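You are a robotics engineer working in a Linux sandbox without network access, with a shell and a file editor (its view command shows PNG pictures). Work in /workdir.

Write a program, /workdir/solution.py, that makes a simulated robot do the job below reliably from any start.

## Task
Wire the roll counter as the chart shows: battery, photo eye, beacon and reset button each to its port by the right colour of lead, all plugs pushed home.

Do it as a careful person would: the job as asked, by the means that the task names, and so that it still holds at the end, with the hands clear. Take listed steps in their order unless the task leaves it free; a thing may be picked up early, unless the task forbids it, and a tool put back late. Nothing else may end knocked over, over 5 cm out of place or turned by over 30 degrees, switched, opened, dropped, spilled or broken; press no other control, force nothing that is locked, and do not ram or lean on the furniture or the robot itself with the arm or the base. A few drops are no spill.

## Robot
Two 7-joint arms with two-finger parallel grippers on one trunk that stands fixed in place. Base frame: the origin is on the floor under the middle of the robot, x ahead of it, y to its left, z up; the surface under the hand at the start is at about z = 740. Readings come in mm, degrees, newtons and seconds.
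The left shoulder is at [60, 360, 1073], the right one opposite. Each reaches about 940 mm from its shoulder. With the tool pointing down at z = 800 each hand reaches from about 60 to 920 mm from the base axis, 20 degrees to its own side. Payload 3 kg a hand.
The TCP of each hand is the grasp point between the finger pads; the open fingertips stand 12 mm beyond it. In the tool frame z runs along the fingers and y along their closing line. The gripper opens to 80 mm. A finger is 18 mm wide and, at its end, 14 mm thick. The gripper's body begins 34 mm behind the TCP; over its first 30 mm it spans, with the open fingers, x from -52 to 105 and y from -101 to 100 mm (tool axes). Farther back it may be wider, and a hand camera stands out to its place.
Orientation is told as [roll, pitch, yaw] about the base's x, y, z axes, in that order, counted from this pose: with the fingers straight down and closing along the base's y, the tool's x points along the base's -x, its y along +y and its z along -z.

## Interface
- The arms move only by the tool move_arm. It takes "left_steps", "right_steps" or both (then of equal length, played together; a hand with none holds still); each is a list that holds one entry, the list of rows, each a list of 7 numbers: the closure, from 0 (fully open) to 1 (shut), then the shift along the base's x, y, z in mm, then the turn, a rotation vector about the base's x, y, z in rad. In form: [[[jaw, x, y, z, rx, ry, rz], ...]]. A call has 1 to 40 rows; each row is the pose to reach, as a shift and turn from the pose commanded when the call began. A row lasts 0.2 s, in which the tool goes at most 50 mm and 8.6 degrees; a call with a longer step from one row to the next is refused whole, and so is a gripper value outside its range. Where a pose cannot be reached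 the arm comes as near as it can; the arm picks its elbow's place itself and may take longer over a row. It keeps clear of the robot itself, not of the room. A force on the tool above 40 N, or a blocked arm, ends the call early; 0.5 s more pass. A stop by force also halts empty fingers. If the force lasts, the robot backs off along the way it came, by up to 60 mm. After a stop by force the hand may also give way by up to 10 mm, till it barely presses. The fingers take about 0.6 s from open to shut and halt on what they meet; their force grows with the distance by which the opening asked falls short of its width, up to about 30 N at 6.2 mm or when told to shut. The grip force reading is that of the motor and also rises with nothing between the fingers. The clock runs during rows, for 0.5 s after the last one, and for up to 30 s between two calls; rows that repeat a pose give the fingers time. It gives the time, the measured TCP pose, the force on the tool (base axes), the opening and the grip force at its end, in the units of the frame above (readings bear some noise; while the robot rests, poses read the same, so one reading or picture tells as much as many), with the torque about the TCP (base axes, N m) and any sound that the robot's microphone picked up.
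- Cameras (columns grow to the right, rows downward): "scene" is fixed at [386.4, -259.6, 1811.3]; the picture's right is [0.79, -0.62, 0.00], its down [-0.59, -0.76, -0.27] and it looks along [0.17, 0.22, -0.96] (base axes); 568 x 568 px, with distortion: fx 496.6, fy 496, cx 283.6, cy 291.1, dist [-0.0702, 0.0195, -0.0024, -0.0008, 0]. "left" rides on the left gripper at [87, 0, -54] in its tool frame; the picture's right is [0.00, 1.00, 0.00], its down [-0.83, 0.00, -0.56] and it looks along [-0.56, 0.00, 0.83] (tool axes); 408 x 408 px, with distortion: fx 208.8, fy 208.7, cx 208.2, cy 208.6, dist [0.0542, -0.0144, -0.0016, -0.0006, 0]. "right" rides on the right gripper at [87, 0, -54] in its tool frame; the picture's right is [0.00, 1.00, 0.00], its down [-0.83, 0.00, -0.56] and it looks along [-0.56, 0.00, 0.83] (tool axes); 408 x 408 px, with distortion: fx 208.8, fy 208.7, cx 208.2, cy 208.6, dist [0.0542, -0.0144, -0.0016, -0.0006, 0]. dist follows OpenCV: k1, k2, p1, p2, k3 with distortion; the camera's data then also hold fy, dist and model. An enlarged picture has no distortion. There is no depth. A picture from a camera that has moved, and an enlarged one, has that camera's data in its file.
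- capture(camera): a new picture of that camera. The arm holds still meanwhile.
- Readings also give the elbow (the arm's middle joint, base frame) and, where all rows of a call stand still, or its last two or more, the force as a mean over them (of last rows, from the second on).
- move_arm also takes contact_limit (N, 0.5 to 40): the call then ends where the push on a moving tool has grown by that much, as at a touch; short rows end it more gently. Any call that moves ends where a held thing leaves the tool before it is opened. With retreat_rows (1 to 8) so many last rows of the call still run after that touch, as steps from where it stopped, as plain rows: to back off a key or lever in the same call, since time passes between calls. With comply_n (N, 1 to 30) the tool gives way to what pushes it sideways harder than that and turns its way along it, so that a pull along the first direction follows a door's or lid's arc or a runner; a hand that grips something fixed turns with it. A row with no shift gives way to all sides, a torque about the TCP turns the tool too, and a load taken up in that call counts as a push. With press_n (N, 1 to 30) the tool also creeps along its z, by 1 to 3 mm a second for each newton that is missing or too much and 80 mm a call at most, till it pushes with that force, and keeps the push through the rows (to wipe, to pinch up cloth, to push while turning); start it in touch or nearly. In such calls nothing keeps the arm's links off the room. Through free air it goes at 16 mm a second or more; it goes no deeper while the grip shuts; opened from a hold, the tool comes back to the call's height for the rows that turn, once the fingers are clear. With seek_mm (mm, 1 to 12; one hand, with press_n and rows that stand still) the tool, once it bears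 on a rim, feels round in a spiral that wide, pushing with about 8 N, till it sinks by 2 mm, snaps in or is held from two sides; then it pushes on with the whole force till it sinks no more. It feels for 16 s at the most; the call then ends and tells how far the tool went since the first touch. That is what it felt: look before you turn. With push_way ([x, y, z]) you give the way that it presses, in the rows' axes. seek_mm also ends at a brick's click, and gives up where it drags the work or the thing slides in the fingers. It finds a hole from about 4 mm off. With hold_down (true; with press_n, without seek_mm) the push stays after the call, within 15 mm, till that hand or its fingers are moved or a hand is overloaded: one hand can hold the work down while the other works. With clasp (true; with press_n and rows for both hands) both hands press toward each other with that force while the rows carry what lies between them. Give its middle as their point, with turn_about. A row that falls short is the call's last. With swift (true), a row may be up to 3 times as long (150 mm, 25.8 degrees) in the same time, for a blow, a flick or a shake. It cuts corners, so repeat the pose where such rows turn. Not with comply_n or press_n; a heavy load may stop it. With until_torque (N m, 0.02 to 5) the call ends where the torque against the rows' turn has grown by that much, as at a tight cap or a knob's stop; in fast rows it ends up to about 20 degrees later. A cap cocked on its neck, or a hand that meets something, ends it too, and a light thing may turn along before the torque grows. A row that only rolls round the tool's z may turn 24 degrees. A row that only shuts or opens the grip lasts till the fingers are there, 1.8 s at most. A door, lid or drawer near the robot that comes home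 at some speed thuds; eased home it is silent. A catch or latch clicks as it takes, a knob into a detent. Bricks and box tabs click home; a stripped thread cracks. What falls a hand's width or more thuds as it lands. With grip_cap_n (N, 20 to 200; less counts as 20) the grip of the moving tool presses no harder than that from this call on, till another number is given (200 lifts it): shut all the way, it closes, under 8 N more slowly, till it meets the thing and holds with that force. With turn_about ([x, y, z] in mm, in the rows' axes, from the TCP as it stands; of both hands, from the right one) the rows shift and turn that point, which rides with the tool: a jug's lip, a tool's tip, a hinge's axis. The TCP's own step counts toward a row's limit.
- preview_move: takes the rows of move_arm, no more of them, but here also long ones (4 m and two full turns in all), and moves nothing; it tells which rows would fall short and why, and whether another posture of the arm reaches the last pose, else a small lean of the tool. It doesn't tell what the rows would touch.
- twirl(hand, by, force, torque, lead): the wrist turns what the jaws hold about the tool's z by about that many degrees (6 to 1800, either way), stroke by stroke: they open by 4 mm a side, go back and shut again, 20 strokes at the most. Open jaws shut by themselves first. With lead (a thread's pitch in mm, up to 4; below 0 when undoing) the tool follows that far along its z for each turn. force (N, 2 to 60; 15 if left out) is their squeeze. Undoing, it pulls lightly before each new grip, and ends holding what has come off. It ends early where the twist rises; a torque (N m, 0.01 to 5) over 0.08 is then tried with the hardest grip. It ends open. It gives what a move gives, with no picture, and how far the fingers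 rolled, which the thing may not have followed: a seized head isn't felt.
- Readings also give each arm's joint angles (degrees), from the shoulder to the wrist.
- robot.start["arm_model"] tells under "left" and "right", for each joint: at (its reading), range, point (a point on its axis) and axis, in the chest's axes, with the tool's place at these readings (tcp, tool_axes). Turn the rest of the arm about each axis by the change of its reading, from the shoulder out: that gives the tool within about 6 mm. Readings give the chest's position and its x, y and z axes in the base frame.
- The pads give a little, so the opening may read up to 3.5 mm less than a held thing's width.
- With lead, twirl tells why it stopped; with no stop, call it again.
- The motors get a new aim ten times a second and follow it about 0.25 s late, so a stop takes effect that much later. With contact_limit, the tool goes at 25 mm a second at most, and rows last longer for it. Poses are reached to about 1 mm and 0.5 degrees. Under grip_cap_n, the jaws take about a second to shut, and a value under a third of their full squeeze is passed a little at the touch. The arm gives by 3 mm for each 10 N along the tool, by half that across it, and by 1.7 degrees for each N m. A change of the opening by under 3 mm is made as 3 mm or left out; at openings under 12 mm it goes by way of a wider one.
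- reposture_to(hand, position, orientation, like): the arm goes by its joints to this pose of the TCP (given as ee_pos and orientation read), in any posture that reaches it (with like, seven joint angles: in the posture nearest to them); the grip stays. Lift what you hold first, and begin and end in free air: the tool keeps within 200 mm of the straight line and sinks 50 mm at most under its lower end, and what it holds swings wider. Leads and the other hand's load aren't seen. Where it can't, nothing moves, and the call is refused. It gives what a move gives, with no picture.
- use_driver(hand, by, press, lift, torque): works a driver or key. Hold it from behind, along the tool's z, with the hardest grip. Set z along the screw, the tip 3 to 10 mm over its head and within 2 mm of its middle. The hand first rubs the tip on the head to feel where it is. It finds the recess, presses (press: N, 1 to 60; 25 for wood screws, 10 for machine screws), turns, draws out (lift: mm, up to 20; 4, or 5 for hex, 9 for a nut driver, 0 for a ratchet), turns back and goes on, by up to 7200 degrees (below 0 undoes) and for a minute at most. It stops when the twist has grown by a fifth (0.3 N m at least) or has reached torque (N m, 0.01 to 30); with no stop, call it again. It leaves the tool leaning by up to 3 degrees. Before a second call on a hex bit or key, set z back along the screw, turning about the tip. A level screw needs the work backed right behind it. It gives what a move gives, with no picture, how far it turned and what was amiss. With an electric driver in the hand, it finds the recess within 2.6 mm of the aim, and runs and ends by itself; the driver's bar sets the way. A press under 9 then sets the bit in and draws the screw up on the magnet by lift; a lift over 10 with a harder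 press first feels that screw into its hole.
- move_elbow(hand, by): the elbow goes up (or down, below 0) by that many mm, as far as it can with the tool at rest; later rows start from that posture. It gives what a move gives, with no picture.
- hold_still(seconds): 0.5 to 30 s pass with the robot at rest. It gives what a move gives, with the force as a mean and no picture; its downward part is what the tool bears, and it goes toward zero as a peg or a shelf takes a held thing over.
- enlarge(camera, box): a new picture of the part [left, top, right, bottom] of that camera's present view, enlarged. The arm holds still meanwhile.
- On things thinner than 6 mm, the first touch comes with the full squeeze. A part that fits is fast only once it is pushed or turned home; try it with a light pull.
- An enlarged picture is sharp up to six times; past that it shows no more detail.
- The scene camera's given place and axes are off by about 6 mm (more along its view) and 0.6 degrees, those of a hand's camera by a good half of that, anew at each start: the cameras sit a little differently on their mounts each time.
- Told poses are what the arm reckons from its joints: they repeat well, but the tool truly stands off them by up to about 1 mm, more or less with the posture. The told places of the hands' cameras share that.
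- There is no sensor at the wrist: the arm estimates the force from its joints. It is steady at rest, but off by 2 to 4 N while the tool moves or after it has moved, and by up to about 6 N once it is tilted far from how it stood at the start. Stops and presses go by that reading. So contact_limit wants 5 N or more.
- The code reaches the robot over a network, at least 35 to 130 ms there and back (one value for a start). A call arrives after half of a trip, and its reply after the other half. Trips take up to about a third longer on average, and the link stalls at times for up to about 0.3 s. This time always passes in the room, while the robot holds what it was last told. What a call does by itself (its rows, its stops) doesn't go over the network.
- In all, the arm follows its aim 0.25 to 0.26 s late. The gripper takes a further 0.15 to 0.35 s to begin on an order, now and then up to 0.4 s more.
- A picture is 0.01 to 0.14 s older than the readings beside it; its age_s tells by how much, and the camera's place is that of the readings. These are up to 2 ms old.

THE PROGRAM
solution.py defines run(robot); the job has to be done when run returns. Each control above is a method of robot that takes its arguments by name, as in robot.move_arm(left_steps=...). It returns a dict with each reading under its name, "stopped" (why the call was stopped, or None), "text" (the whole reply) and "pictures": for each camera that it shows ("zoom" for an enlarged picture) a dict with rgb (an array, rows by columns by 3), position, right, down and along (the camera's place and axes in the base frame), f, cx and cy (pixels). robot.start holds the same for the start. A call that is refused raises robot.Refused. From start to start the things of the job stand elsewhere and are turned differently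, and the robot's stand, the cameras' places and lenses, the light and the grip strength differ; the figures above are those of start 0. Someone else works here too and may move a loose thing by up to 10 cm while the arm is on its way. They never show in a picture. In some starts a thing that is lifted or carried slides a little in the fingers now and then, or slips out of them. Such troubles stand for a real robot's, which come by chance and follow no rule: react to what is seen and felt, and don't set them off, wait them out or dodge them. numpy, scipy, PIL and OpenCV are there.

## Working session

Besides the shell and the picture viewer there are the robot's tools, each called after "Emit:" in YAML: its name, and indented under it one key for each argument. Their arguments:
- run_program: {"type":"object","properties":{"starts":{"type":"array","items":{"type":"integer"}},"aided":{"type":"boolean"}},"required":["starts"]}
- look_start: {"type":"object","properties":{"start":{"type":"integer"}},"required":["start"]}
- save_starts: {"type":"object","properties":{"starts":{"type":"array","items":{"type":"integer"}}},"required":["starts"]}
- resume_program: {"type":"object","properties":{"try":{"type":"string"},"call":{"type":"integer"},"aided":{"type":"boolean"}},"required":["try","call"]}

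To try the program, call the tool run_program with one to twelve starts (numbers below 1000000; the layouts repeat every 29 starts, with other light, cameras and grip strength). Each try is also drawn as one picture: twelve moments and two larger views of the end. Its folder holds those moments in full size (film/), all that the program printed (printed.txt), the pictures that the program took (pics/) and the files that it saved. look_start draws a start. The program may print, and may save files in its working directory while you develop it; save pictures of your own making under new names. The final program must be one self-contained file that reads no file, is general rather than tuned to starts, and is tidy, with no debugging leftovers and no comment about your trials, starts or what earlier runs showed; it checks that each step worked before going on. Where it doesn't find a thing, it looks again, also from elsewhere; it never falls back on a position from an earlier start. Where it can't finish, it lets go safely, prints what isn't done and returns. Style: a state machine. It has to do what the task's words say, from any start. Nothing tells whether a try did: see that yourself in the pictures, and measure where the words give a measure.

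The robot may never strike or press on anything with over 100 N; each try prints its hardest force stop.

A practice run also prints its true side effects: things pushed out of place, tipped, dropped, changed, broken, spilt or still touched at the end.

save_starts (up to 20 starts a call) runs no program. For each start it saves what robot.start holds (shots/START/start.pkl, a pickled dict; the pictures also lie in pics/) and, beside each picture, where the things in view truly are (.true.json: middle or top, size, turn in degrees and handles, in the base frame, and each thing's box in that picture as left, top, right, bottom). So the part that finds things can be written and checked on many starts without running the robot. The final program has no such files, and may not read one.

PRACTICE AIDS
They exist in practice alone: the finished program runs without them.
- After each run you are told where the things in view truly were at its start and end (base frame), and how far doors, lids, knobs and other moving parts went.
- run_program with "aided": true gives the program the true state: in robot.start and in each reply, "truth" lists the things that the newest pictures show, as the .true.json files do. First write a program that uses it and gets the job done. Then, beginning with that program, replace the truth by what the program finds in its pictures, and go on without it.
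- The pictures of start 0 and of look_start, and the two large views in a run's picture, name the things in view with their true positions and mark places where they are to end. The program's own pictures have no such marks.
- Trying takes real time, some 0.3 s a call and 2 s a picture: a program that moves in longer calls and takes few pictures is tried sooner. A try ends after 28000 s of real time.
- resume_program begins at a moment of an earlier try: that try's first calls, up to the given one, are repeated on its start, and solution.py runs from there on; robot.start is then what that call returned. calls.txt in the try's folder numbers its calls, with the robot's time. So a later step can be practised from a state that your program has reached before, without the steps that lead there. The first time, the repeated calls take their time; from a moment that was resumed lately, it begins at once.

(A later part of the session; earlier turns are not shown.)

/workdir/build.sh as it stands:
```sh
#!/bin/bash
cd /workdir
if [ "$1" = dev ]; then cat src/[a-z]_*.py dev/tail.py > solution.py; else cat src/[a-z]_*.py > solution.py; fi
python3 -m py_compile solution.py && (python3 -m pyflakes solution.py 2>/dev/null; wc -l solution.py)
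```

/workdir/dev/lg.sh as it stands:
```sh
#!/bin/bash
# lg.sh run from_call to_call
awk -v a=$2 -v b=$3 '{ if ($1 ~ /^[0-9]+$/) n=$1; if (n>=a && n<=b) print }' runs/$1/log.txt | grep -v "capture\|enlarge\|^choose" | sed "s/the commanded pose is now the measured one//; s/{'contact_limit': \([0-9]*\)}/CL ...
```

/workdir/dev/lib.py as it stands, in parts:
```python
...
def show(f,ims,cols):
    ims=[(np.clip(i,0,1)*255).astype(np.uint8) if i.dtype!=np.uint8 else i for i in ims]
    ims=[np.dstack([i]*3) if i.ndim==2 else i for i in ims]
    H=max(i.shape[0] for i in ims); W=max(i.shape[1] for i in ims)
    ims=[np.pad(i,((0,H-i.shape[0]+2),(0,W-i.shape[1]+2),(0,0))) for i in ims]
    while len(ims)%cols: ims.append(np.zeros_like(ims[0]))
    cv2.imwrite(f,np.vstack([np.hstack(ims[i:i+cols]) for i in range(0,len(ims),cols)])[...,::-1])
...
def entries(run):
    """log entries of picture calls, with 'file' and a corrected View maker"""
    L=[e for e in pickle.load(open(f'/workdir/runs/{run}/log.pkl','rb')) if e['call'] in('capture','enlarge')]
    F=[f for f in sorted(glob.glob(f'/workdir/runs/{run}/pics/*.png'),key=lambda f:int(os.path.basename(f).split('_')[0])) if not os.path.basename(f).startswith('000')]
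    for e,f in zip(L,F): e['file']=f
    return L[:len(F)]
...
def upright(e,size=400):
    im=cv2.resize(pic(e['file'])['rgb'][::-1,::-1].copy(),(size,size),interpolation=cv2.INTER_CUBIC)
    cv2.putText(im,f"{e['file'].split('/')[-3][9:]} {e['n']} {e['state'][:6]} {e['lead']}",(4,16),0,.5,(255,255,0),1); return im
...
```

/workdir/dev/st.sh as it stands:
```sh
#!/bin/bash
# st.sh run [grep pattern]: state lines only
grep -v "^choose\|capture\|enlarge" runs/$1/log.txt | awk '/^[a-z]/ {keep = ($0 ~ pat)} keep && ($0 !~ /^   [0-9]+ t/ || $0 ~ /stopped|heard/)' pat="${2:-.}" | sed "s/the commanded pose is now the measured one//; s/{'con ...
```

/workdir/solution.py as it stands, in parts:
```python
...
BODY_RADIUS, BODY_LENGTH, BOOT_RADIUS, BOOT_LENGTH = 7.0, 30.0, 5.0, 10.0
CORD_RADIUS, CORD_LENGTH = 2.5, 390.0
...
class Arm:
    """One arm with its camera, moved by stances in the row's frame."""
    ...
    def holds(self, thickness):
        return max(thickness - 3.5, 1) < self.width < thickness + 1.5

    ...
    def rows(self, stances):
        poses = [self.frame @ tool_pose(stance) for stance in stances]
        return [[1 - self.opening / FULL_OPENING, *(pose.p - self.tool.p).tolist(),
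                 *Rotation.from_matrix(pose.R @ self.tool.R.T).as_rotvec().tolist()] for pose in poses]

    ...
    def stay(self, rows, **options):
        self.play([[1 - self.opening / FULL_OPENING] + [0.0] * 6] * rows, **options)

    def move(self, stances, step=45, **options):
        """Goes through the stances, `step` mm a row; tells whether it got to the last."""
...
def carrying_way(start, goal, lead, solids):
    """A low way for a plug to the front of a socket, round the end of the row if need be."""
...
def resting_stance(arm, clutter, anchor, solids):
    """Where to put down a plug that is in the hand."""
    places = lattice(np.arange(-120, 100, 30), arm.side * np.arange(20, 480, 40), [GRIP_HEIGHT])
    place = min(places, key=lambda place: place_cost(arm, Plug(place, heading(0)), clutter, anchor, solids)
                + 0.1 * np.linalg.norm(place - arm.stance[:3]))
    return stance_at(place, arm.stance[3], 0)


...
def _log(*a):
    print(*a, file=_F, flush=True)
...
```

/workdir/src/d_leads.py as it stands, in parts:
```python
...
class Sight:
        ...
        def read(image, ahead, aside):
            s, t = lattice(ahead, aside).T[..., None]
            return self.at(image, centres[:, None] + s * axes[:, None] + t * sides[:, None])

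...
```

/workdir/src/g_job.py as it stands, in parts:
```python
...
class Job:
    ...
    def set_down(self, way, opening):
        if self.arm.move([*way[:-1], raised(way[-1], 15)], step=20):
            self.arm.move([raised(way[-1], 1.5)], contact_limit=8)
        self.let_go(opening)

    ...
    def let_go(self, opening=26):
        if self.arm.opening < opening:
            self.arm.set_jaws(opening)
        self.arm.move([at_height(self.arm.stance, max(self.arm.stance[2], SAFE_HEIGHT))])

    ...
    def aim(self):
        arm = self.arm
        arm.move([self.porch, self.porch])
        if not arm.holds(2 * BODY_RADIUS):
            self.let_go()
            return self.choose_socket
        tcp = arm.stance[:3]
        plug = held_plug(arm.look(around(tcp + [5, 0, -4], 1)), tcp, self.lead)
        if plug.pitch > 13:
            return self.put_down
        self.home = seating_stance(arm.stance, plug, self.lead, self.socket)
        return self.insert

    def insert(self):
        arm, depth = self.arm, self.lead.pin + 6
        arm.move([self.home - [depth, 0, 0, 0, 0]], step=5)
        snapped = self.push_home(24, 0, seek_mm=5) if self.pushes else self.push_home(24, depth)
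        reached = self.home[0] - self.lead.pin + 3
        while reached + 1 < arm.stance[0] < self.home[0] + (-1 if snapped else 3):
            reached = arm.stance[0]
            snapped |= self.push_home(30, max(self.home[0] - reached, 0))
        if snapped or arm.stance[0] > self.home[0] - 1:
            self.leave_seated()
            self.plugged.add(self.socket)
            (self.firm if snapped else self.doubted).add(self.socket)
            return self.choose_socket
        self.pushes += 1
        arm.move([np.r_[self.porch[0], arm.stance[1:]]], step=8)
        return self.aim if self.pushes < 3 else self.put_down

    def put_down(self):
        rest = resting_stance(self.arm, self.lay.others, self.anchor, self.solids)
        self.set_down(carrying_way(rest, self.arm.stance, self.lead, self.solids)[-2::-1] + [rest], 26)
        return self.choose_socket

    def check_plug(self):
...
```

```bash
cd /workdir && dev/st.sh 015_start755925 " red " | head -40; echo; dev/st.sh 015_start799943 " red " | head -60;  echo; dev/st.sh 015_start503983 " red " | head -60; ls runs/015_start755925
```

```text
survey red battery t29.8  
shift_lead red battery t32.0  
 seen [19.5 305.4] y1 [18.7 349.4] y1 336
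 take [-154. 354.2 13.3 0. 14. ] open 23 thick 5.0
survey red battery t45.3  
pick red battery t47.5  
 seen [-37.6 310.8] y-16 [-20.1 367.3] y-13 330
 take [-46.2 313.1 16.6 25. -16. ] open 32 thick 14.0
carry red battery t55.6  
aim red battery t65.3  
 held pitch -0.7 centre [9. -0.3 -9. ]
insert red battery t66.3  
 55 t70.6 l 12r [-24. 225. 46.8 25. -0.3] F [-23.6, 1.1, 3.2] w 12.5 g 33.9 heard: snap
survey red 12 V t74.5  
pick red 12 V t76.8  
 seen [-41.2 423.5] y42 282
 take [-47.3 417.4 16.6 25. 42.1] open 32 thick 14.0
carry red 12 V t85.7  
aim red 12 V t90.4  
 held pitch -0.3 centre [9. -0.1 -8.9]
insert red 12 V t91.4  
 74 t95.7 l 12r [-21.8 22.3 47.8 24.4 -0. ] F [-22.1, 2.5, 2.9] w 12.5 g 34.6 heard: snap
check_plug red battery t314.4  
 gap red battery 1.25
check_plug red 12 V t318.4  
 gap red 12 V 0.25

survey red battery t29.3  
shift_lead red battery t34.9  
 seen [174.8 240.1] y18 [162.8 282.2] y17 314
 take [-15.1 305.4 16.2 30. -100.9] open 23 thick 5.0
survey red battery t51.9  
pick red battery t56.9  
 seen [-27.4 322.7] y-1 [-23.1 367.9] y-4 308
 take [-35.4 321.3 16.6 25. -0.7] open 32 thick 14.0
carry red battery t64.8  
aim red battery t74.1  
 held pitch 0.3 centre [9. 0.4 -9.1]
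insert red battery t75.1  
 59 t79.3 l 12r [-22.4 224.5 49. 24. 0.2] F [-24.8, 1.2, 2.9] w 13.0 g 22.5 heard: snap
survey red 12 V t83.4  
shift_lead red 12 V t85.5  
 seen [-32.3 395.7] y46 293
 take [-37.2 390.7 17.8 0. 32.6] open 37 thick 14.0
survey red 12 V t98.7  
shift_lead red 12 V t100.9  
 seen [-60.7 473.7] y70 291
 take [-63. 467.1 17.8 0. 34.5] open 48 thick 14.0
survey red 12 V t115.8  
lay_out_afresh red 12 V t118.1  
 seen [-30.5 404.5] y42 309
unplug red 12 V t118.1  
 take [-24. 225. 49.6 25. 0. ] open 26 thick 14.0
 94 t126.3 l 7r [-48.9 225.1 49.5 25.2 0.1] F [1.7, -0.6, -0.2] w 13.0 g 21.9 heard: pop
carry red battery t126.3  
aim red battery t135.8  
 held pitch -0.2 centre [9. 0.6 -9.6]
insert red battery t136.8  
 100 t141.0 l 12r [-23.2 224.3 49.7 24.6 0.2] F [-23.7, 2.0, 4.3] w 13.0 g 22.2 heard: snap
survey red 12 V t145.1  
shift_lead red 12 V t147.4  
 seen [-28.6 445.5] y58 296
 take [-28.6 445.5 17.8 0. -86.4] open 48 thick 14.0
survey red 12 V t162.2  
pick red 12 V t166.5  
 seen [-28.6 467. ] y73 295
 take [-30. 458. 16.6 25. 69.6] open 32 thick 14.0
carry red 12 V t175.9  
aim red 12 V t182.1  
 held pitch -3.7 centre [9. 0.7 -8.8]
insert red 12 V t183.1  
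 131 t187.3 l 12r [-22.6 21.5 48. 28.3 -0.2] F [-23.9, 5.9, 2.1] w 13.0 g 22.2 heard: snap
check_plug red battery t434.2  
 gap red battery -1.25
check_plug red 12 V t438.1  
 gap red 12 V 0.25

survey red battery t30.8  
pick red battery t34.6  
 seen [192.8 283.2] y-15 [202.5 326.1] y-14 332
 take [183.7 286. 16.6 25. -12.7] open 32 thick 14.0
carry red battery t44.2  
aim red battery t54.0  
 held pitch 3.6 centre [9. -0. -8.7]
insert red battery t55.0  
 43 t59.4 l 12r [-23.8 225.6 48.5 20.9 0.2] F [-25.4, 1.0, 3.4] w 12.9 g 22.8 heard: snap
survey red 12 V t63.1  
shift_lead red 12 V t65.9  
 seen [-32.6 439.3] y41 277
 take [-38. 434.7 17.8 0. 40.6] open 32 thick 14.0
survey red 12 V t84.0  
shift_lead red 12 V t86.6  
 seen [-59. 466.2] y49 282
 take [-63.5 460.9 17.8 0. 36.4] open 37 thick 14.0
survey red 12 V t100.2  
lay_out_afresh red 12 V t102.8  
 seen [-9.4 445.1] y44 277
unplug red 12 V t102.8  
 take [-24. 225. 49.6 25. 0. ] open 26 thick 14.0
 78 t111.3 l 7r [-49.1 225.4 49. 24.7 0.1] F [0.0, -1.3, -0.3] w 12.9 g 22.9 heard: pop
carry red battery t111.3  
aim red battery t121.0  
 held pitch 0.3 centre [9. -0.9 -8.1]
insert red battery t122.0  
 84 t126.4 l 12r [-23.6 225.5 48.3 24.2 -0. ] F [-25.1, 4.0, 4.4] w 13.1 g 22.6 heard: snap
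survey red 12 V t130.6  
shift_lead red 12 V t133.0  
 seen [-40.2 432. ] y43 280
 take [-40.2 432. 17.8 0. 42.7] open 32 thick 14.0
survey red 12 V t146.5  
pick red 12 V t149.2  
 seen [-40.5 478.6] y51 274
 take [-45.9 473.3 16.6 25. 49.1] open 32 thick 14.0
carry red 12 V t158.3  
aim red 12 V t163.5  
 held pitch 5.7 centre [9. 0.2 -11.3]
insert red 12 V t164.6  
 115 t169.1 l 12r [-21.9 22.7 51.3 18.8 -0.1] F [-23.8, 7.7, 2.8] w 12.7 g 22.9 heard: snap
check_plug red battery t422.0  
 gap red battery 0.25
check_plug red 12 V t427.3  
 gap red 12 V 0.5
calls.txt
film
film.png
log.pkl
log.txt
pics
printed.txt
solution.py
```

```bash
cd /workdir && cat dev/lib.py; cat > dev/pv2.py <<'EOF'
# pv2.py "run:lead:state:call:n" ... : pictures the program took, several runs in one sheet
exec(open('dev/lib.py').read())
ims=[]
for spec in sys.argv[1:]:
    run,lead,state,call,n=spec.split(':')
    E=[e for e in entries(run) if e['lead']==lead and e['state'] in state.split(',') and e['call']==call][:int(n)]
    ims+=[upright(e,340) for e in E]
show('view/a.png',ims,min(len(ims),4))
EOF
python3 dev/pv2.py 015_start799943:red:survey:enlarge:8 015_start503983:red:survey:enlarge:8
```

```text
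import sys, glob, json, os, pickle, numpy as np, cv2, time
src=''.join(open(f).read() for f in sorted(glob.glob('/workdir/src/[a-z]_*.py')))
exec(compile(src,'core','exec'),globals())
def pic(f):
    f=f.replace('.png','').replace('.json','')
    d=json.load(open(f+'.json')); d['rgb']=cv2.imread(f+'.png')[...,::-1].copy(); return d
def pics(run,cam): return [pic(f) for f in sorted(glob.glob(f'{run}/pics/*_{cam}.png'))]
def truth0(layout):
    T={}
    for c in ['scene','left','right']:
        for t in json.load(open(f'/workdir/shots/{layout%29}/pics/000_{c}.true.json'))['things']: T[(t['name'],tuple(t['centre']))]=t
    return list(T.values())
def show(f,ims,cols):
    ims=[(np.clip(i,0,1)*255).astype(np.uint8) if i.dtype!=np.uint8 else i for i in ims]
    ims=[np.dstack([i]*3) if i.ndim==2 else i for i in ims]
    H=max(i.shape[0] for i in ims); W=max(i.shape[1] for i in ims)
    ims=[np.pad(i,((0,H-i.shape[0]+2),(0,W-i.shape[1]+2),(0,0))) for i in ims]
    while len(ims)%cols: ims.append(np.zeros_like(ims[0]))
    cv2.imwrite(f,np.vstack([np.hstack(ims[i:i+cols]) for i in range(0,len(ims),cols)])[...,::-1])
np.set_printoptions(precision=2,suppress=True,linewidth=200)
def entries(run):
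    """log entries of picture calls, with 'file' and a corrected View maker"""
    L=[e for e in pickle.load(open(f'/workdir/runs/{run}/log.pkl','rb')) if e['call'] in('capture','enlarge')]
    F=[f for f in sorted(glob.glob(f'/workdir/runs/{run}/pics/*.png'),key=lambda f:int(os.path.basename(f).split('_')[0])) if not os.path.basename(f).startswith('000')]
    for e,f in zip(L,F): e['file']=f
    return L[:len(F)]
def eview(e):
    a=e['arms'][e['hand']]; return View(pic(e['file']),Pose(a[0],a[1]),Pose(a[2],a[3]))
def upright(e,size=400):
    im=cv2.resize(pic(e['file'])['rgb'][::-1,::-1].copy(),(size,size),interpolation=cv2.INTER_CUBIC)
    cv2.putText(im,f"{e['file'].split('/')[-3][9:]} {e['n']} {e['state'][:6]} {e['lead']}",(4,16),0,.5,(255,255,0),1); return im
class _R:
    start=pickle.load(open('/workdir/shots/0/start.pkl','rb'))
    def preview_move(s,**k): return dict(text='ok')
def earm(e):
    a=e['arms'][e['hand']]; arm=Arm(_R(),e['hand']); arm.frame=Pose(a[0],a[1]); arm.mount=Pose(a[2],a[3]); arm.tool=Pose(a[4],a[5]); return arm
def esolids(e): return solids_with(e['plugged'])
def elead(e): return [l for l in LEADS if l.colour==e['lead']][0]
def elay(e): return read_lay(Sight(eview(e),esolids(e)),elead(e))
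COL=dict(red=(255,0,0),yellow=(255,255,0),blue=(0,60,255),green=(0,255,0))
def plan_image(lay,side,solids=BOXES,k=.6):
    P=lambda p:(int((330-(p[1]-side*270))*k),int((300-p[0])*k))
    im=np.full((int(560*k),int(680*k),3),90,np.uint8); cv2.rectangle(im,P([-200,-640]),P([420,640]),(130,130,130),-1)
    for lo,hi in solids: cv2.rectangle(im,P(lo),P(hi),(30,30,30),1)
    for q in lay.others: cv2.circle(im,P(q),1,(200,200,200),-1)
    for q in np.concatenate([lay.cord,*[plug_points(p,lay.lead) for p in lay.plugs]]): cv2.circle(im,P(q),1,COL[lay.lead.colour],-1)
    return im,P
```

View /workdir/view/a.png

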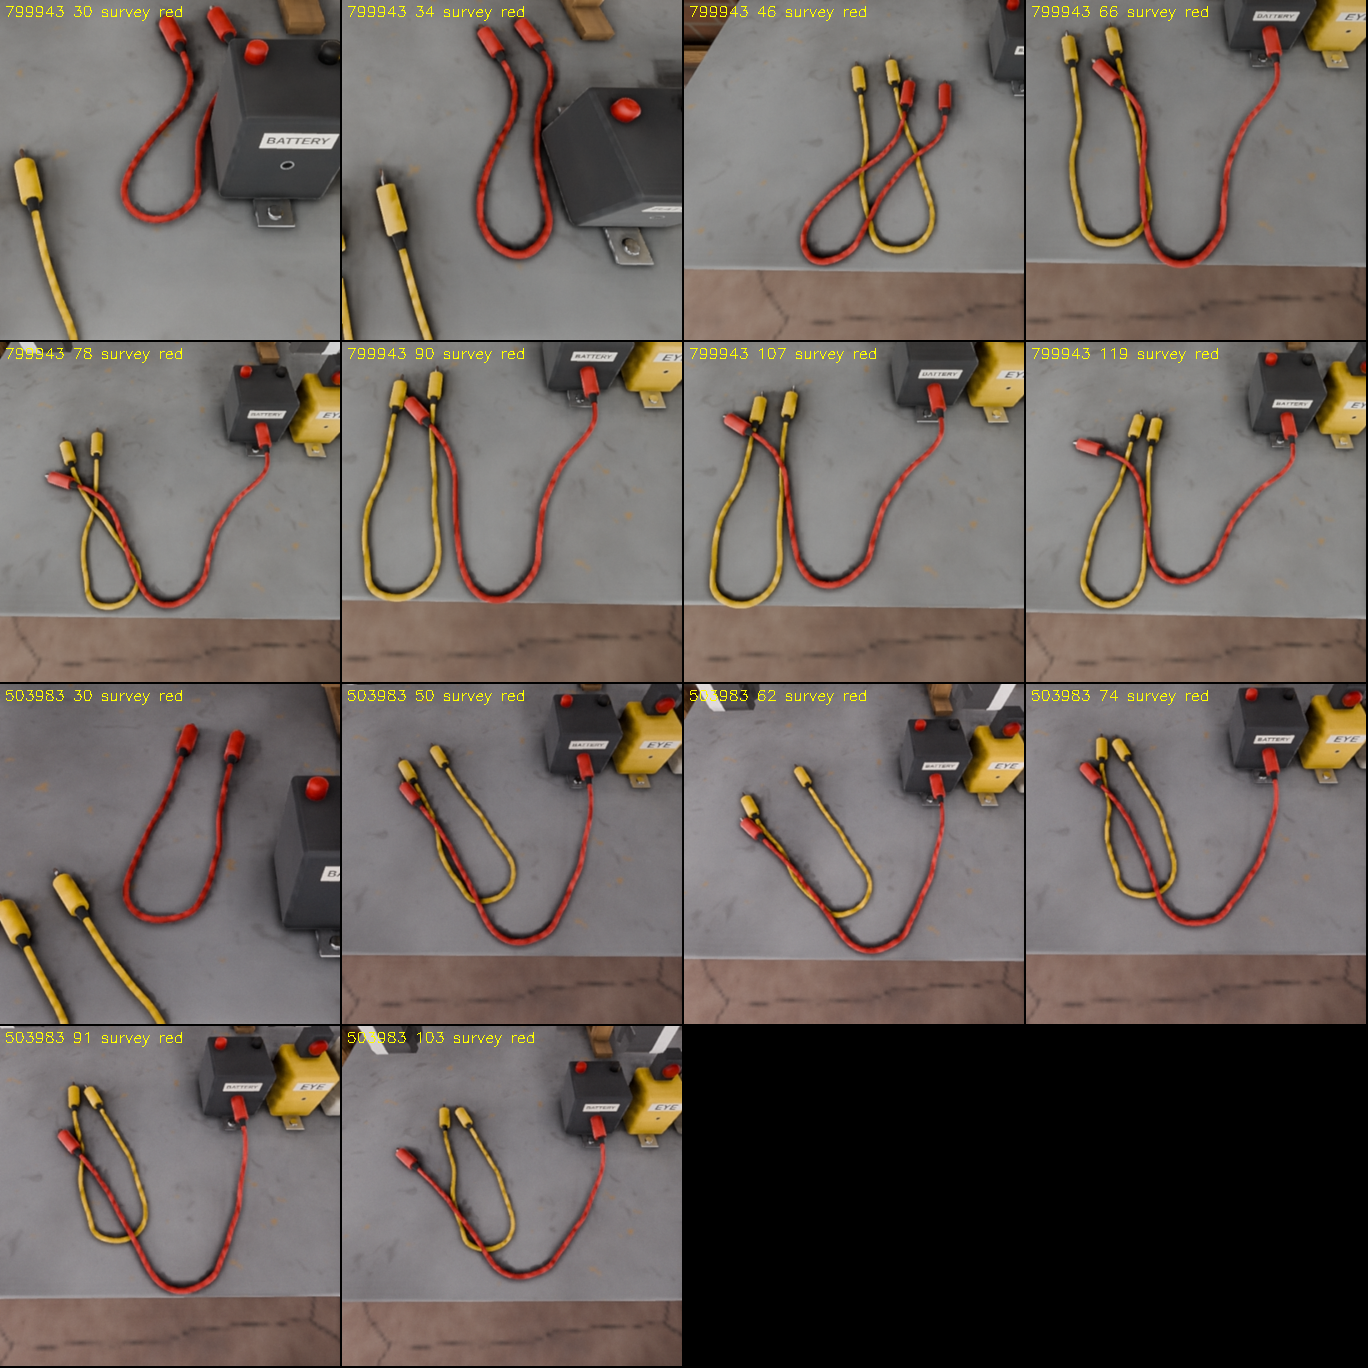

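```bash
cd /workdir && python3 dev/pv2.py 015_start755925:red:check_plug:enlarge:2 015_start755925:yellow:survey,check_plug:enlarge:4 015_start27864:red:check_plug:enlarge:2; dev/lg.sh 015_start755925 52 60; grep -h "gap red battery" runs/015*/log.txt | awk '{printf "%s ", $NF}'
```

```text
 52 t66.3 l 2r [-47.4 235.3 44.4 24.8 0.2] F [0.1, -0.3, 0.0] w 12.5 g 34.1 
 held pitch -0.7 centre [ 9. -0.3 -9. ]
insert red battery t66.3 truth 
 54 t67.6 l 3r [-40.1 225.7 48.1 25.5 -0.3] F [0.7, -0.1, -1.1] w 12.5 g 33.5 
 55 t70.6 l 12r [-24. 225. 46.8 25. -0.3] F [-23.6, 1.1, 3.2] w 12.5 g 33.9 heard: snap
 56 t72.8 l 2r [-24.1 225. 46.8 24.9 -0.3] F [0.8, -0.6, -0.2] w 23.5 g 0.0 
 57 t73.6 l 1r [-28.6 225.2 60.2 25.7 -0. ] F [1.4, -0.8, -0.4] w 23.5 g 0.1 
 58 t74.5 l 2r [-28.1 224.9 149.9 25.7 -0. ] F [1.6, 0.4, -0.5] w 23.5 g 0.0 
survey red 12 V t74.5 truth 
 59 t76.0 l 4r [-110.7 330.2 249.9 0.3 -0.1] F [0.1, 2.3, -1.7] w 79.9 g 0.1 
 60 t76.8 l 1r [-110.6 330. 249.9 0.2 -0. ] F [-0.2, 1.9, -1.6] w 79.9 g 0.0 
1.5 -1.0 -0.75 0.25 -0.25 -1.0 -0.5 -1.0 0.25 1.25 -1.25 -1.25 
```

View /workdir/view/a.png

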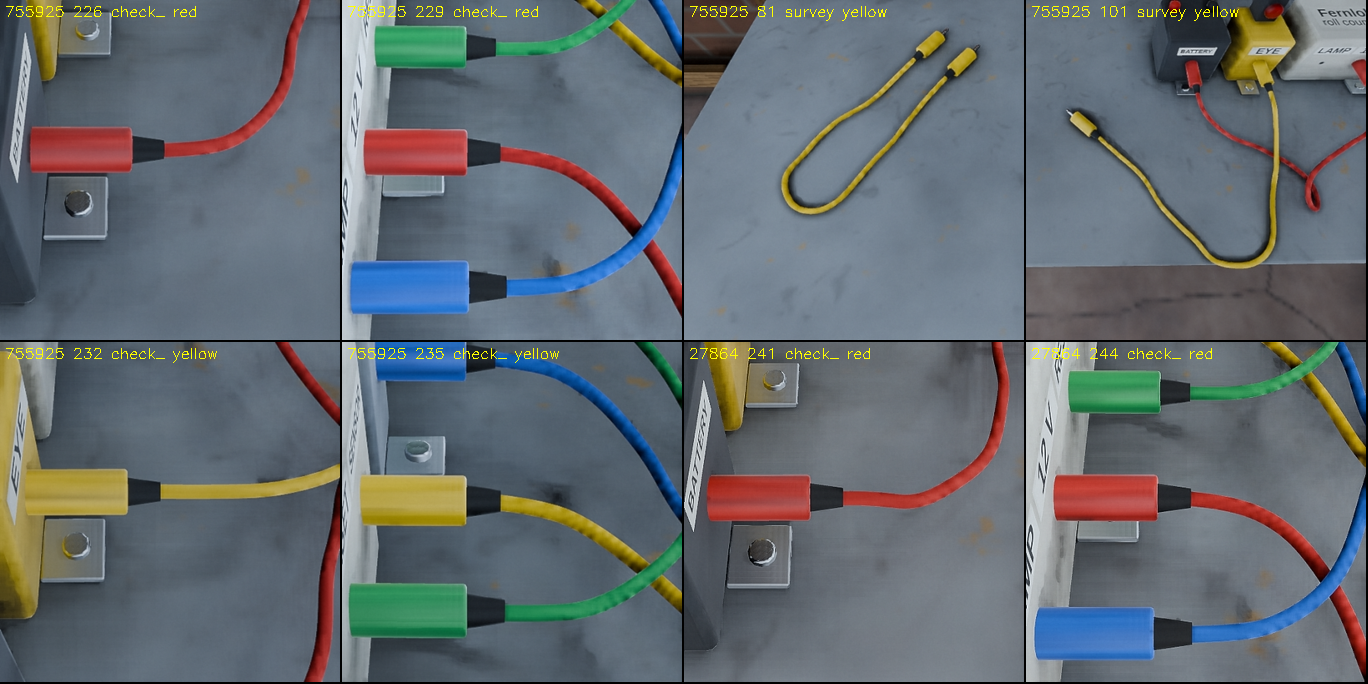

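```bash
cd /workdir && cp -r src dev/src_015 && python3 - <<'EOF'
p='src/g_job.py'; s=open(p).read()
s=s.replace('''        arm.move([self.porch, self.porch])
        if not arm.holds(2 * BODY_RADIUS):
            self.let_go()
            return self.choose_socket
''','''        arm.move([self.porch, self.porch])
        if not arm.holds(2 * BODY_RADIUS):
            return self.put_down
''')
s=s.replace('''        arm.move([self.home - [depth, 0, 0, 0, 0]], step=5)
        snapped =''','''        arm.move([self.home - [depth, 0, 0, 0, 0]], step=5)
        if not arm.holds(2 * BODY_RADIUS):
            return self.put_down
        snapped =''')
s=s.replace('''        rest = resting_stance(self.arm, self.lay.others, self.anchor, self.solids)
        self.set_down(carrying_way(rest, self.arm.stance, self.lead, self.solids)[-2::-1] + [rest], 26)
        return self.choose_socket
''','''        self.arm.stay(2)
        if self.arm.width < CORD_RADIUS:
            self.let_go()
        else:
            rest = resting_stance(self.arm, self.lay.others, self.anchor, self.solids)
            self.set_down(carrying_way(rest, self.arm.stance, self.lead, self.solids)[-2::-1] + [rest], 26)
        return self.choose_socket
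''')
open(p,'w').write(s)
EOF
cat > dev/tail_drop.py <<'EOF'


# ---- dev: drops of my own making, to exercise the recovery
_play = Arm.play
_inj = dict(rng=None, left=3)
def _faulty(self, rows, **options):
    spy = self.robot
    if _inj["rng"] is None:
        _inj["rng"] = np.random.default_rng(int(np.asarray(spy.start["pictures"]["scene"]["rgb"]).sum()) % 2**31)
    rng = _inj["rng"]
    if spy.state == "carry" and self.opening == 0 and _inj["left"] and len(rows) > 4 and rng.random() < (0.35 if spy.job.first_socket else 0.15):
        _inj["left"] -= 1
        k = int(rng.integers(2, len(rows)))
        _play(self, rows[:k]); _log("   DROP at", self.stance)
        _play(self, [[0.6] + [0.0] * 6] * 5); _play(self, [[1.0] + [0.0] * 6] * 3)
        self.stopped = "slipped"
    else:
        _play(self, rows, **options)
Arm.play = _faulty
DEV_LIMIT = 1100
EOF
./build.sh dev && cat dev/tail_drop.py >> solution.py && python3 -m py_compile solution.py
```

```text
1360 solution.py
```

Emit:
run_program:
  starts: [291,292,294,295,296,299,300,303,304,306,307,308]
  aided: true

```text
start 291: the program ran to its end; ended at 606 s after 408 calls; force stops 0; side effects: none; picture: runs/016_start291/film.png
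truly, at the start (base frame, mm): blue lead middle [712.0, -456.0, 743.0]; blue plug middle [821.0, -500.0, 747.0], turned -122.0 degrees; blue plug middle [798.0, -537.0, 747.0], turned -122.0 degrees; red lead middle [740.0, 186.0, 743.0]; red plug middle [845.0, 192.0, 747.0], turned -80.0 degrees; red plug middle [853.0, 148.0, 747.0], turned -80.0 degrees; green lead middle [820.0, -449.0, 747.0]; green plug middle [916.0, -375.0, 747.0], turned -53.0 degrees; green plug middle [942.0, -410.0, 747.0], turned -53.0 degrees; yellow lead middle [696.0, 355.0, 743.0]; yellow plug middle [814.0, 351.0, 747.0], turned -103.0 degrees; yellow plug middle [804.0, 308.0, 747.0], turned -103.0 degrees
truly, at the end (base frame, mm): blue lead middle [611.0, -137.0, 769.0]; blue plug middle [697.0, -243.0, 780.0], turned -90.0 degrees; blue plug middle [697.0, -32.0, 780.0], turned -90.0 degrees; red lead middle [616.0, 26.0, 767.0]; red plug middle [695.0, -77.0, 780.0], turned -90.0 degrees; red plug middle [695.0, 125.0, 780.0], turned -90.0 degrees; green lead middle [609.0, -225.0, 770.0]; green plug middle [705.0, -325.0, 780.0], turned -90.0 degrees; green plug middle [705.0, -122.0, 780.0], turned -90.0 degrees; yellow lead middle [601.0, -55.0, 768.0]; yellow plug middle [697.0, -167.0, 780.0], turned -91.0 degrees; yellow plug middle [697.0, 43.0, 780.0], turned -90.0 degrees
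sDspcBspci spci spci spcBsDspcBsDvvvsDsDspci sDspci sDspci spci sDspci spcii vvvvvvvv 8 t 606.2

start 292: the program ran to its end; ended at 556 s after 413 calls; force stops 0; side effects: none; picture: runs/016_start292/film.png
truly, at the start (base frame, mm): blue lead middle [802.0, -287.0, 743.0]; blue plug middle [893.0, -213.0, 747.0], turned -62.0 degrees; blue plug middle [914.0, -252.0, 747.0], turned -62.0 degrees; red lead middle [750.0, 394.0, 743.0]; red plug middle [857.0, 435.0, 747.0], turned -75.0 degrees; red plug middle [868.0, 392.0, 747.0], turned -75.0 degrees; green lead middle [606.0, -148.0, 743.0]; green plug middle [721.0, -201.0, 747.0], turned -125.0 degrees; green plug middle [696.0, -237.0, 747.0], turned -125.0 degrees; yellow lead middle [585.0, 493.0, 743.0]; yellow plug middle [673.0, 572.0, 747.0], turned -59.0 degrees; yellow plug middle [696.0, 535.0, 747.0], turned -59.0 degrees
truly, at the end (base frame, mm): blue lead middle [617.0, 62.0, 770.0]; blue plug middle [697.0, -42.0, 780.0], turned -91.0 degrees; blue plug middle [697.0, 168.0, 780.0], turned -90.0 degrees; red lead middle [633.0, 216.0, 768.0]; red plug middle [694.0, 325.0, 780.0], turned -88.0 degrees; red plug middle [695.0, 123.0, 780.0], turned -91.0 degrees; green lead middle [622.0, -20.0, 772.0]; green plug middle [705.0, -125.0, 780.0], turned 90.0 degrees; green plug middle [705.0, 78.0, 780.0], turned 90.0 degrees; yellow lead middle [603.0, 143.0, 769.0]; yellow plug middle [697.0, 33.0, 780.0], turned -90.0 degrees; yellow plug middle [697.0, 243.0, 780.0], turned -89.0 degrees
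spcBsDsDsHsDspci sDspci sDspci sDspci spcBspci sDspci sDsDsHspci spci vvvvvvvv 8 t 555.9

start 294: the program ran to its end; ended at 623 s after 434 calls; force stops 0; side effects: none; picture: runs/016_start294/film.png
truly, at the start (base frame, mm): blue lead middle [558.0, -489.0, 743.0]; blue plug middle [674.0, -464.0, 747.0], turned -89.0 degrees; blue plug middle [674.0, -508.0, 747.0], turned -89.0 degrees; red lead middle [787.0, 254.0, 743.0]; red plug middle [896.0, 214.0, 747.0], turned -121.0 degrees; red plug middle [873.0, 177.0, 747.0], turned -121.0 degrees; green lead middle [585.0, -361.0, 743.0]; green plug middle [709.0, -341.0, 747.0], turned -91.0 degrees; green plug middle [708.0, -385.0, 747.0], turned -91.0 degrees; yellow lead middle [782.0, 315.0, 743.0]; yellow plug middle [873.0, 314.0, 747.0], turned -66.0 degrees; yellow plug middle [890.0, 274.0, 747.0], turned -66.0 degrees
truly, at the end (base frame, mm): blue lead middle [611.0, -87.0, 768.0]; blue plug middle [697.0, -193.0, 780.0], turned -90.0 degrees; blue plug middle [697.0, 17.0, 780.0], turned -90.0 degrees; red lead middle [612.0, 74.0, 763.0]; red plug middle [695.0, -27.0, 780.0], turned -91.0 degrees; red plug middle [695.0, 175.0, 780.0], turned -90.0 degrees; green lead middle [610.0, -173.0, 768.0]; green plug middle [705.0, -275.0, 780.0], turned -90.0 degrees; green plug middle [705.0, -73.0, 780.0], turned -90.0 degrees; yellow lead middle [619.0, -15.0, 768.0]; yellow plug middle [697.0, -117.0, 780.0], turned -90.0 degrees; yellow plug middle [697.0, 93.0, 780.0], turned -89.0 degrees
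sDspci spci spci sDsDHUcBsDsDspcBsHspcBspci sDHUci sDspci spci sDspci spci spci vvvvvvvv 8 t 622.8

start 295: the program ran to its end; ended at 593 s after 433 calls; force stops 1, the hardest at 45 N; side effects: none; picture: runs/016_start295/film.png
truly, at the start (base frame, mm): blue lead middle [768.0, -453.0, 743.0]; blue plug middle [879.0, -415.0, 747.0], turned -82.0 degrees; blue plug middle [886.0, -458.0, 747.0], turned -82.0 degrees; red lead middle [605.0, 277.0, 743.0]; red plug middle [699.0, 344.0, 747.0], turned -65.0 degrees; red plug middle [717.0, 304.0, 747.0], turned -65.0 degrees; green lead middle [668.0, -299.0, 743.0]; green plug middle [793.0, -286.0, 747.0], turned -94.0 degrees; green plug middle [789.0, -330.0, 747.0], turned -94.0 degrees; yellow lead middle [715.0, 429.0, 743.0]; yellow plug middle [828.0, 396.0, 747.0], turned -117.0 degrees; yellow plug middle [809.0, 357.0, 747.0], turned -117.0 degrees
truly, at the end (base frame, mm): blue lead middle [615.0, -38.0, 766.0]; blue plug middle [697.0, -143.0, 780.0], turned -90.0 degrees; blue plug middle [697.0, 68.0, 780.0], turned -90.0 degrees; red lead middle [614.0, 122.0, 761.0]; red plug middle [695.0, 23.0, 780.0], turned -90.0 degrees; red plug middle [695.0, 225.0, 780.0], turned -90.0 degrees; green lead middle [608.0, -128.0, 772.0]; green plug middle [705.0, -225.0, 780.0], turned -90.0 degrees; green plug middle [705.0, -22.0, 780.0], turned -90.0 degrees; yellow lead middle [614.0, 38.0, 764.0]; yellow plug middle [697.0, -67.0, 780.0], turned -90.0 degrees; yellow plug middle [697.0, 143.0, 780.0], turned -90.0 degrees
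sDspci sDspci spci spci spci spcBspsDvvvvvspci sDspci sDspci spcBsDsDsHUci spcBsDspci vvvvvvvv 8 t 592.7

start 296: the program ran to its end; ended at 444 s after 313 calls; force stops 0; side effects: none; picture: runs/016_start296/film.png
truly, at the start (base frame, mm): blue lead middle [782.0, -412.0, 743.0]; blue plug middle [891.0, -367.0, 747.0], turned -78.0 degrees; blue plug middle [900.0, -410.0, 747.0], turned -78.0 degrees; red lead middle [831.0, 287.0, 744.0]; red plug middle [917.0, 342.0, 747.0], turned -69.0 degrees; red plug middle [932.0, 302.0, 747.0], turned -69.0 degrees; green lead middle [690.0, -301.0, 743.0]; green plug middle [815.0, -281.0, 747.0], turned -91.0 degrees; green plug middle [814.0, -325.0, 747.0], turned -91.0 degrees; yellow lead middle [737.0, 440.0, 743.0]; yellow plug middle [823.0, 521.0, 747.0], turned -57.0 degrees; yellow plug middle [846.0, 484.0, 747.0], turned -57.0 degrees
truly, at the end (base frame, mm): blue lead middle [611.0, 13.0, 770.0]; blue plug middle [697.0, -93.0, 780.0], turned -90.0 degrees; blue plug middle [697.0, 118.0, 780.0], turned -90.0 degrees; red lead middle [620.0, 162.0, 773.0]; red plug middle [695.0, 73.0, 780.0], turned -90.0 degrees; red plug middle [695.0, 275.0, 780.0], turned -89.0 degrees; green lead middle [613.0, -71.0, 765.0]; green plug middle [705.0, -175.0, 780.0], turned -90.0 degrees; green plug middle [705.0, 28.0, 780.0], turned -90.0 degrees; yellow lead middle [603.0, 93.0, 774.0]; yellow plug middle [697.0, -17.0, 780.0], turned -90.0 degrees; yellow plug middle [697.0, 193.0, 780.0], turned -89.0 degrees
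sDsDspci spci sDspcBspcBspci sDspci spci sDspci spci spci vvvvvvvv 8 t 444.2

start 299: the program ran to its end; ended at 503 s after 361 calls; force stops 0; side effects: none; picture: runs/016_start299/film.png
truly, at the start (base frame, mm): blue lead middle [791.0, -485.0, 743.0]; blue plug middle [877.0, -403.0, 747.0], turned -57.0 degrees; blue plug middle [900.0, -440.0, 747.0], turned -57.0 degrees; red lead middle [723.0, 308.0, 743.0]; red plug middle [835.0, 338.0, 747.0], turned -86.0 degrees; red plug middle [838.0, 294.0, 747.0], turned -86.0 degrees; green lead middle [791.0, -266.0, 743.0]; green plug middle [908.0, -240.0, 747.0], turned -120.0 degrees; green plug middle [886.0, -278.0, 747.0], turned -120.0 degrees; yellow lead middle [794.0, 392.0, 743.0]; yellow plug middle [904.0, 435.0, 747.0], turned -79.0 degrees; yellow plug middle [912.0, 392.0, 747.0], turned -79.0 degrees
truly, at the end (base frame, mm): blue lead middle [609.0, -38.0, 770.0]; blue plug middle [697.0, -143.0, 780.0], turned -90.0 degrees; blue plug middle [697.0, 68.0, 780.0], turned -90.0 degrees; red lead middle [614.0, 119.0, 766.0]; red plug middle [695.0, 23.0, 780.0], turned -90.0 degrees; red plug middle [695.0, 225.0, 780.0], turned -89.0 degrees; green lead middle [610.0, -127.0, 775.0]; green plug middle [705.0, -225.0, 780.0], turned -90.0 degrees; green plug middle [705.0, -22.0, 780.0], turned -90.0 degrees; yellow lead middle [601.0, 47.0, 768.0]; yellow plug middle [697.0, -67.0, 780.0], turned -90.0 degrees; yellow plug middle [697.0, 143.0, 780.0], turned -90.0 degrees
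sDspci spci spci spci spci spci sDspci spcBspcBsDsDHUcBsDHspci spci vvvvvvvv 8 t 502.9

start 300: the program ran to its end; ended at 506 s after 356 calls; force stops 0; side effects: none; picture: runs/016_start300/film.png
truly, at the start (base frame, mm): blue lead middle [754.0, -509.0, 743.0]; blue plug middle [845.0, -433.0, 747.0], turned -61.0 degrees; blue plug middle [866.0, -471.0, 747.0], turned -61.0 degrees; red lead middle [646.0, 302.0, 743.0]; red plug middle [752.0, 349.0, 747.0], turned -77.0 degrees; red plug middle [762.0, 307.0, 747.0], turned -77.0 degrees; green lead middle [605.0, -272.0, 743.0]; green plug middle [724.0, -315.0, 747.0], turned -120.0 degrees; green plug middle [702.0, -353.0, 747.0], turned -120.0 degrees; yellow lead middle [761.0, 374.0, 743.0]; yellow plug middle [840.0, 359.0, 747.0], turned -66.0 degrees; yellow plug middle [857.0, 319.0, 747.0], turned -66.0 degrees
truly, at the end (base frame, mm): blue lead middle [613.0, -36.0, 766.0]; blue plug middle [697.0, -143.0, 780.0], turned -90.0 degrees; blue plug middle [697.0, 68.0, 780.0], turned -90.0 degrees; red lead middle [613.0, 126.0, 764.0]; red plug middle [695.0, 225.0, 780.0], turned 90.0 degrees; red plug middle [695.0, 23.0, 780.0], turned 90.0 degrees; green lead middle [610.0, -122.0, 767.0]; green plug middle [705.0, -225.0, 780.0], turned -90.0 degrees; green plug middle [705.0, -22.0, 780.0], turned -90.0 degrees; yellow lead middle [621.0, 38.0, 766.0]; yellow plug middle [697.0, -67.0, 780.0], turned -90.0 degrees; yellow plug middle [697.0, 143.0, 780.0], turned -90.0 degrees
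sDspcBspcBsDspci spci spci spcBsDHUci sDspci spci sDspci sDspci spci vvvvvvvv 8 t 506.2

start 303: the program ran to its end; ended at 514 s after 372 calls; force stops 0; side effects: none; picture: runs/016_start303/film.png
truly, at the start (base frame, mm): blue lead middle [621.0, -461.0, 743.0]; blue plug middle [710.0, -383.0, 747.0], turned -59.0 degrees; blue plug middle [732.0, -421.0, 747.0], turned -59.0 degrees; red lead middle [619.0, 426.0, 743.0]; red plug middle [730.0, 396.0, 747.0], turned -116.0 degrees; red plug middle [711.0, 356.0, 747.0], turned -116.0 degrees; green lead middle [778.0, -225.0, 743.0]; green plug middle [904.0, -213.0, 747.0], turned -116.0 degrees; green plug middle [885.0, -253.0, 747.0], turned -116.0 degrees; yellow lead middle [756.0, 357.0, 747.0]; yellow plug middle [873.0, 365.0, 747.0], turned -97.0 degrees; yellow plug middle [868.0, 322.0, 747.0], turned -97.0 degrees
truly, at the end (base frame, mm): blue lead middle [611.0, 13.0, 769.0]; blue plug middle [697.0, -93.0, 780.0], turned -90.0 degrees; blue plug middle [697.0, 118.0, 780.0], turned -90.0 degrees; red lead middle [636.0, 166.0, 764.0]; red plug middle [695.0, 73.0, 780.0], turned 89.0 degrees; red plug middle [695.0, 275.0, 780.0], turned -89.0 degrees; green lead middle [615.0, -69.0, 764.0]; green plug middle [705.0, -175.0, 780.0], turned -90.0 degrees; green plug middle [705.0, 28.0, 780.0], turned -90.0 degrees; yellow lead middle [615.0, 91.0, 766.0]; yellow plug middle [697.0, -17.0, 780.0], turned -91.0 degrees; yellow plug middle [697.0, 193.0, 780.0], turned -90.0 degrees
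sDsDspci spcBsDspcBsDvsDspspci sDspci spci spci spci spci sDspci spci vvvvvvvv 8 t 514.2

start 304: the program ran to its end; ended at 547 s after 407 calls; force stops 0; side effects: none; picture: runs/016_start304/film.png
truly, at the start (base frame, mm): blue lead middle [616.0, -457.0, 743.0]; blue plug middle [728.0, -494.0, 747.0], turned -119.0 degrees; blue plug middle [707.0, -532.0, 747.0], turned -119.0 degrees; red lead middle [596.0, 190.0, 743.0]; red plug middle [693.0, 254.0, 747.0], turned -68.0 degrees; red plug middle [710.0, 213.0, 747.0], turned -68.0 degrees; green lead middle [783.0, -447.0, 743.0]; green plug middle [885.0, -380.0, 747.0], turned -67.0 degrees; green plug middle [902.0, -421.0, 747.0], turned -67.0 degrees; yellow lead middle [761.0, 264.0, 743.0]; yellow plug middle [868.0, 224.0, 747.0], turned -115.0 degrees; yellow plug middle [850.0, 184.0, 747.0], turned -115.0 degrees
truly, at the end (base frame, mm): blue lead middle [613.0, -136.0, 767.0]; blue plug middle [697.0, -243.0, 780.0], turned -90.0 degrees; blue plug middle [697.0, -32.0, 780.0], turned -90.0 degrees; red lead middle [613.0, 20.0, 763.0]; red plug middle [695.0, 125.0, 780.0], turned 91.0 degrees; red plug middle [695.0, -77.0, 780.0], turned 90.0 degrees; green lead middle [607.0, -230.0, 775.0]; green plug middle [705.0, -325.0, 780.0], turned -90.0 degrees; green plug middle [705.0, -122.0, 780.0], turned -90.0 degrees; yellow lead middle [612.0, -61.0, 766.0]; yellow plug middle [697.0, -167.0, 780.0], turned -91.0 degrees; yellow plug middle [697.0, 43.0, 780.0], turned -90.0 degrees
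sDspci spcBsDsDvsDsDsHsDspci spcBspcBspci sDspci spci sDspci spci spspci spci vvvvvvvv 8 t 547.1

start 306: the program ran to its end; ended at 557 s after 372 calls; force stops 0; side effects: none; picture: runs/016_start306/film.png
truly, at the start (base frame, mm): blue lead middle [591.0, -362.0, 743.0]; blue plug middle [703.0, -325.0, 747.0], turned -83.0 degrees; blue plug middle [709.0, -369.0, 747.0], turned -83.0 degrees; red lead middle [720.0, 389.0, 743.0]; red plug middle [834.0, 410.0, 747.0], turned -89.0 degrees; red plug middle [833.0, 366.0, 747.0], turned -90.0 degrees; green lead middle [697.0, -287.0, 743.0]; green plug middle [805.0, -229.0, 747.0], turned -65.0 degrees; green plug middle [824.0, -269.0, 747.0], turned -65.0 degrees; yellow lead middle [680.0, 408.0, 745.0]; yellow plug middle [759.0, 499.0, 747.0], turned -51.0 degrees; yellow plug middle [785.0, 458.0, 747.0], turned -52.0 degrees
truly, at the end (base frame, mm): blue lead middle [610.0, 13.0, 769.0]; blue plug middle [697.0, -93.0, 780.0], turned -90.0 degrees; blue plug middle [697.0, 118.0, 780.0], turned -90.0 degrees; red lead middle [614.0, 173.0, 761.0]; red plug middle [695.0, 73.0, 780.0], turned -90.0 degrees; red plug middle [695.0, 275.0, 780.0], turned -90.0 degrees; green lead middle [609.0, -75.0, 770.0]; green plug middle [705.0, -175.0, 780.0], turned -90.0 degrees; green plug middle [705.0, 28.0, 780.0], turned -90.0 degrees; yellow lead middle [612.0, 88.0, 767.0]; yellow plug middle [697.0, -17.0, 780.0], turned -90.0 degrees; yellow plug middle [697.0, 193.0, 780.0], turned -90.0 degrees
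sDspci spci sDspcBsDspcBspcBsHspci sDspci sDspci spsDspci sDspci spci vvvvvvvv 8 t 556.6

start 307: the program ran to its end; ended at 401 s after 298 calls; force stops 0; side effects: none; picture: runs/016_start307/film.png
truly, at the start (base frame, mm): blue lead middle [798.0, -304.0, 743.0]; blue plug middle [907.0, -260.0, 747.0], turned -79.0 degrees; blue plug middle [916.0, -303.0, 747.0], turned -79.0 degrees; red lead middle [744.0, 446.0, 743.0]; red plug middle [855.0, 479.0, 747.0], turned -84.0 degrees; red plug middle [859.0, 435.0, 747.0], turned -84.0 degrees; green lead middle [601.0, -237.0, 743.0]; green plug middle [722.0, -202.0, 747.0], turned -84.0 degrees; green plug middle [727.0, -245.0, 747.0], turned -84.0 degrees; yellow lead middle [579.0, 551.0, 743.0]; yellow plug middle [697.0, 562.0, 747.0], turned -95.0 degrees; yellow plug middle [693.0, 519.0, 747.0], turned -95.0 degrees
truly, at the end (base frame, mm): blue lead middle [609.0, 62.0, 769.0]; blue plug middle [697.0, -43.0, 780.0], turned -90.0 degrees; blue plug middle [697.0, 168.0, 780.0], turned -90.0 degrees; red lead middle [614.0, 223.0, 761.0]; red plug middle [695.0, 123.0, 780.0], turned -90.0 degrees; red plug middle [695.0, 325.0, 780.0], turned -90.0 degrees; green lead middle [610.0, -22.0, 768.0]; green plug middle [705.0, -125.0, 780.0], turned -90.0 degrees; green plug middle [705.0, 78.0, 780.0], turned -90.0 degrees; yellow lead middle [612.0, 139.0, 766.0]; yellow plug middle [697.0, 33.0, 780.0], turned -90.0 degrees; yellow plug middle [697.0, 243.0, 780.0], turned -90.0 degrees
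spci sDspcBspci spci sDspcBsDspci spci sDspci spci spci vvvvvvvv 8 t 400.8

start 308: the program ran to its end; ended at 425 s after 301 calls; force stops 0; side effects: none; picture: runs/016_start308/film.png
truly, at the start (base frame, mm): blue lead middle [651.0, -547.0, 743.0]; blue plug middle [768.0, -526.0, 747.0], turned -91.0 degrees; blue plug middle [767.0, -570.0, 747.0], turned -91.0 degrees; red lead middle [670.0, 227.0, 743.0]; red plug middle [785.0, 237.0, 747.0], turned -96.0 degrees; red plug middle [781.0, 194.0, 747.0], turned -96.0 degrees; green lead middle [779.0, -367.0, 743.0]; green plug middle [883.0, -312.0, 747.0], turned -113.0 degrees; green plug middle [866.0, -352.0, 747.0], turned -113.0 degrees; yellow lead middle [792.0, 267.0, 743.0]; yellow plug middle [866.0, 233.0, 747.0], turned -79.0 degrees; yellow plug middle [874.0, 190.0, 747.0], turned -79.0 degrees
truly, at the end (base frame, mm): blue lead middle [605.0, -136.0, 770.0]; blue plug middle [697.0, -243.0, 780.0], turned -90.0 degrees; blue plug middle [697.0, -32.0, 780.0], turned -90.0 degrees; red lead middle [613.0, 25.0, 763.0]; red plug middle [695.0, -77.0, 780.0], turned -90.0 degrees; red plug middle [695.0, 125.0, 780.0], turned -90.0 degrees; green lead middle [619.0, -224.0, 768.0]; green plug middle [705.0, -325.0, 780.0], turned -90.0 degrees; green plug middle [705.0, -122.0, 780.0], turned -90.0 degrees; yellow lead middle [625.0, -68.0, 768.0]; yellow plug middle [697.0, -167.0, 780.0], turned -90.0 degrees; yellow plug middle [697.0, 43.0, 780.0], turned -89.0 degrees
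sDspci spci spci sDspsDspci spcBspci spci sDspci spci vvvvvvvv 8 t 425.3
```

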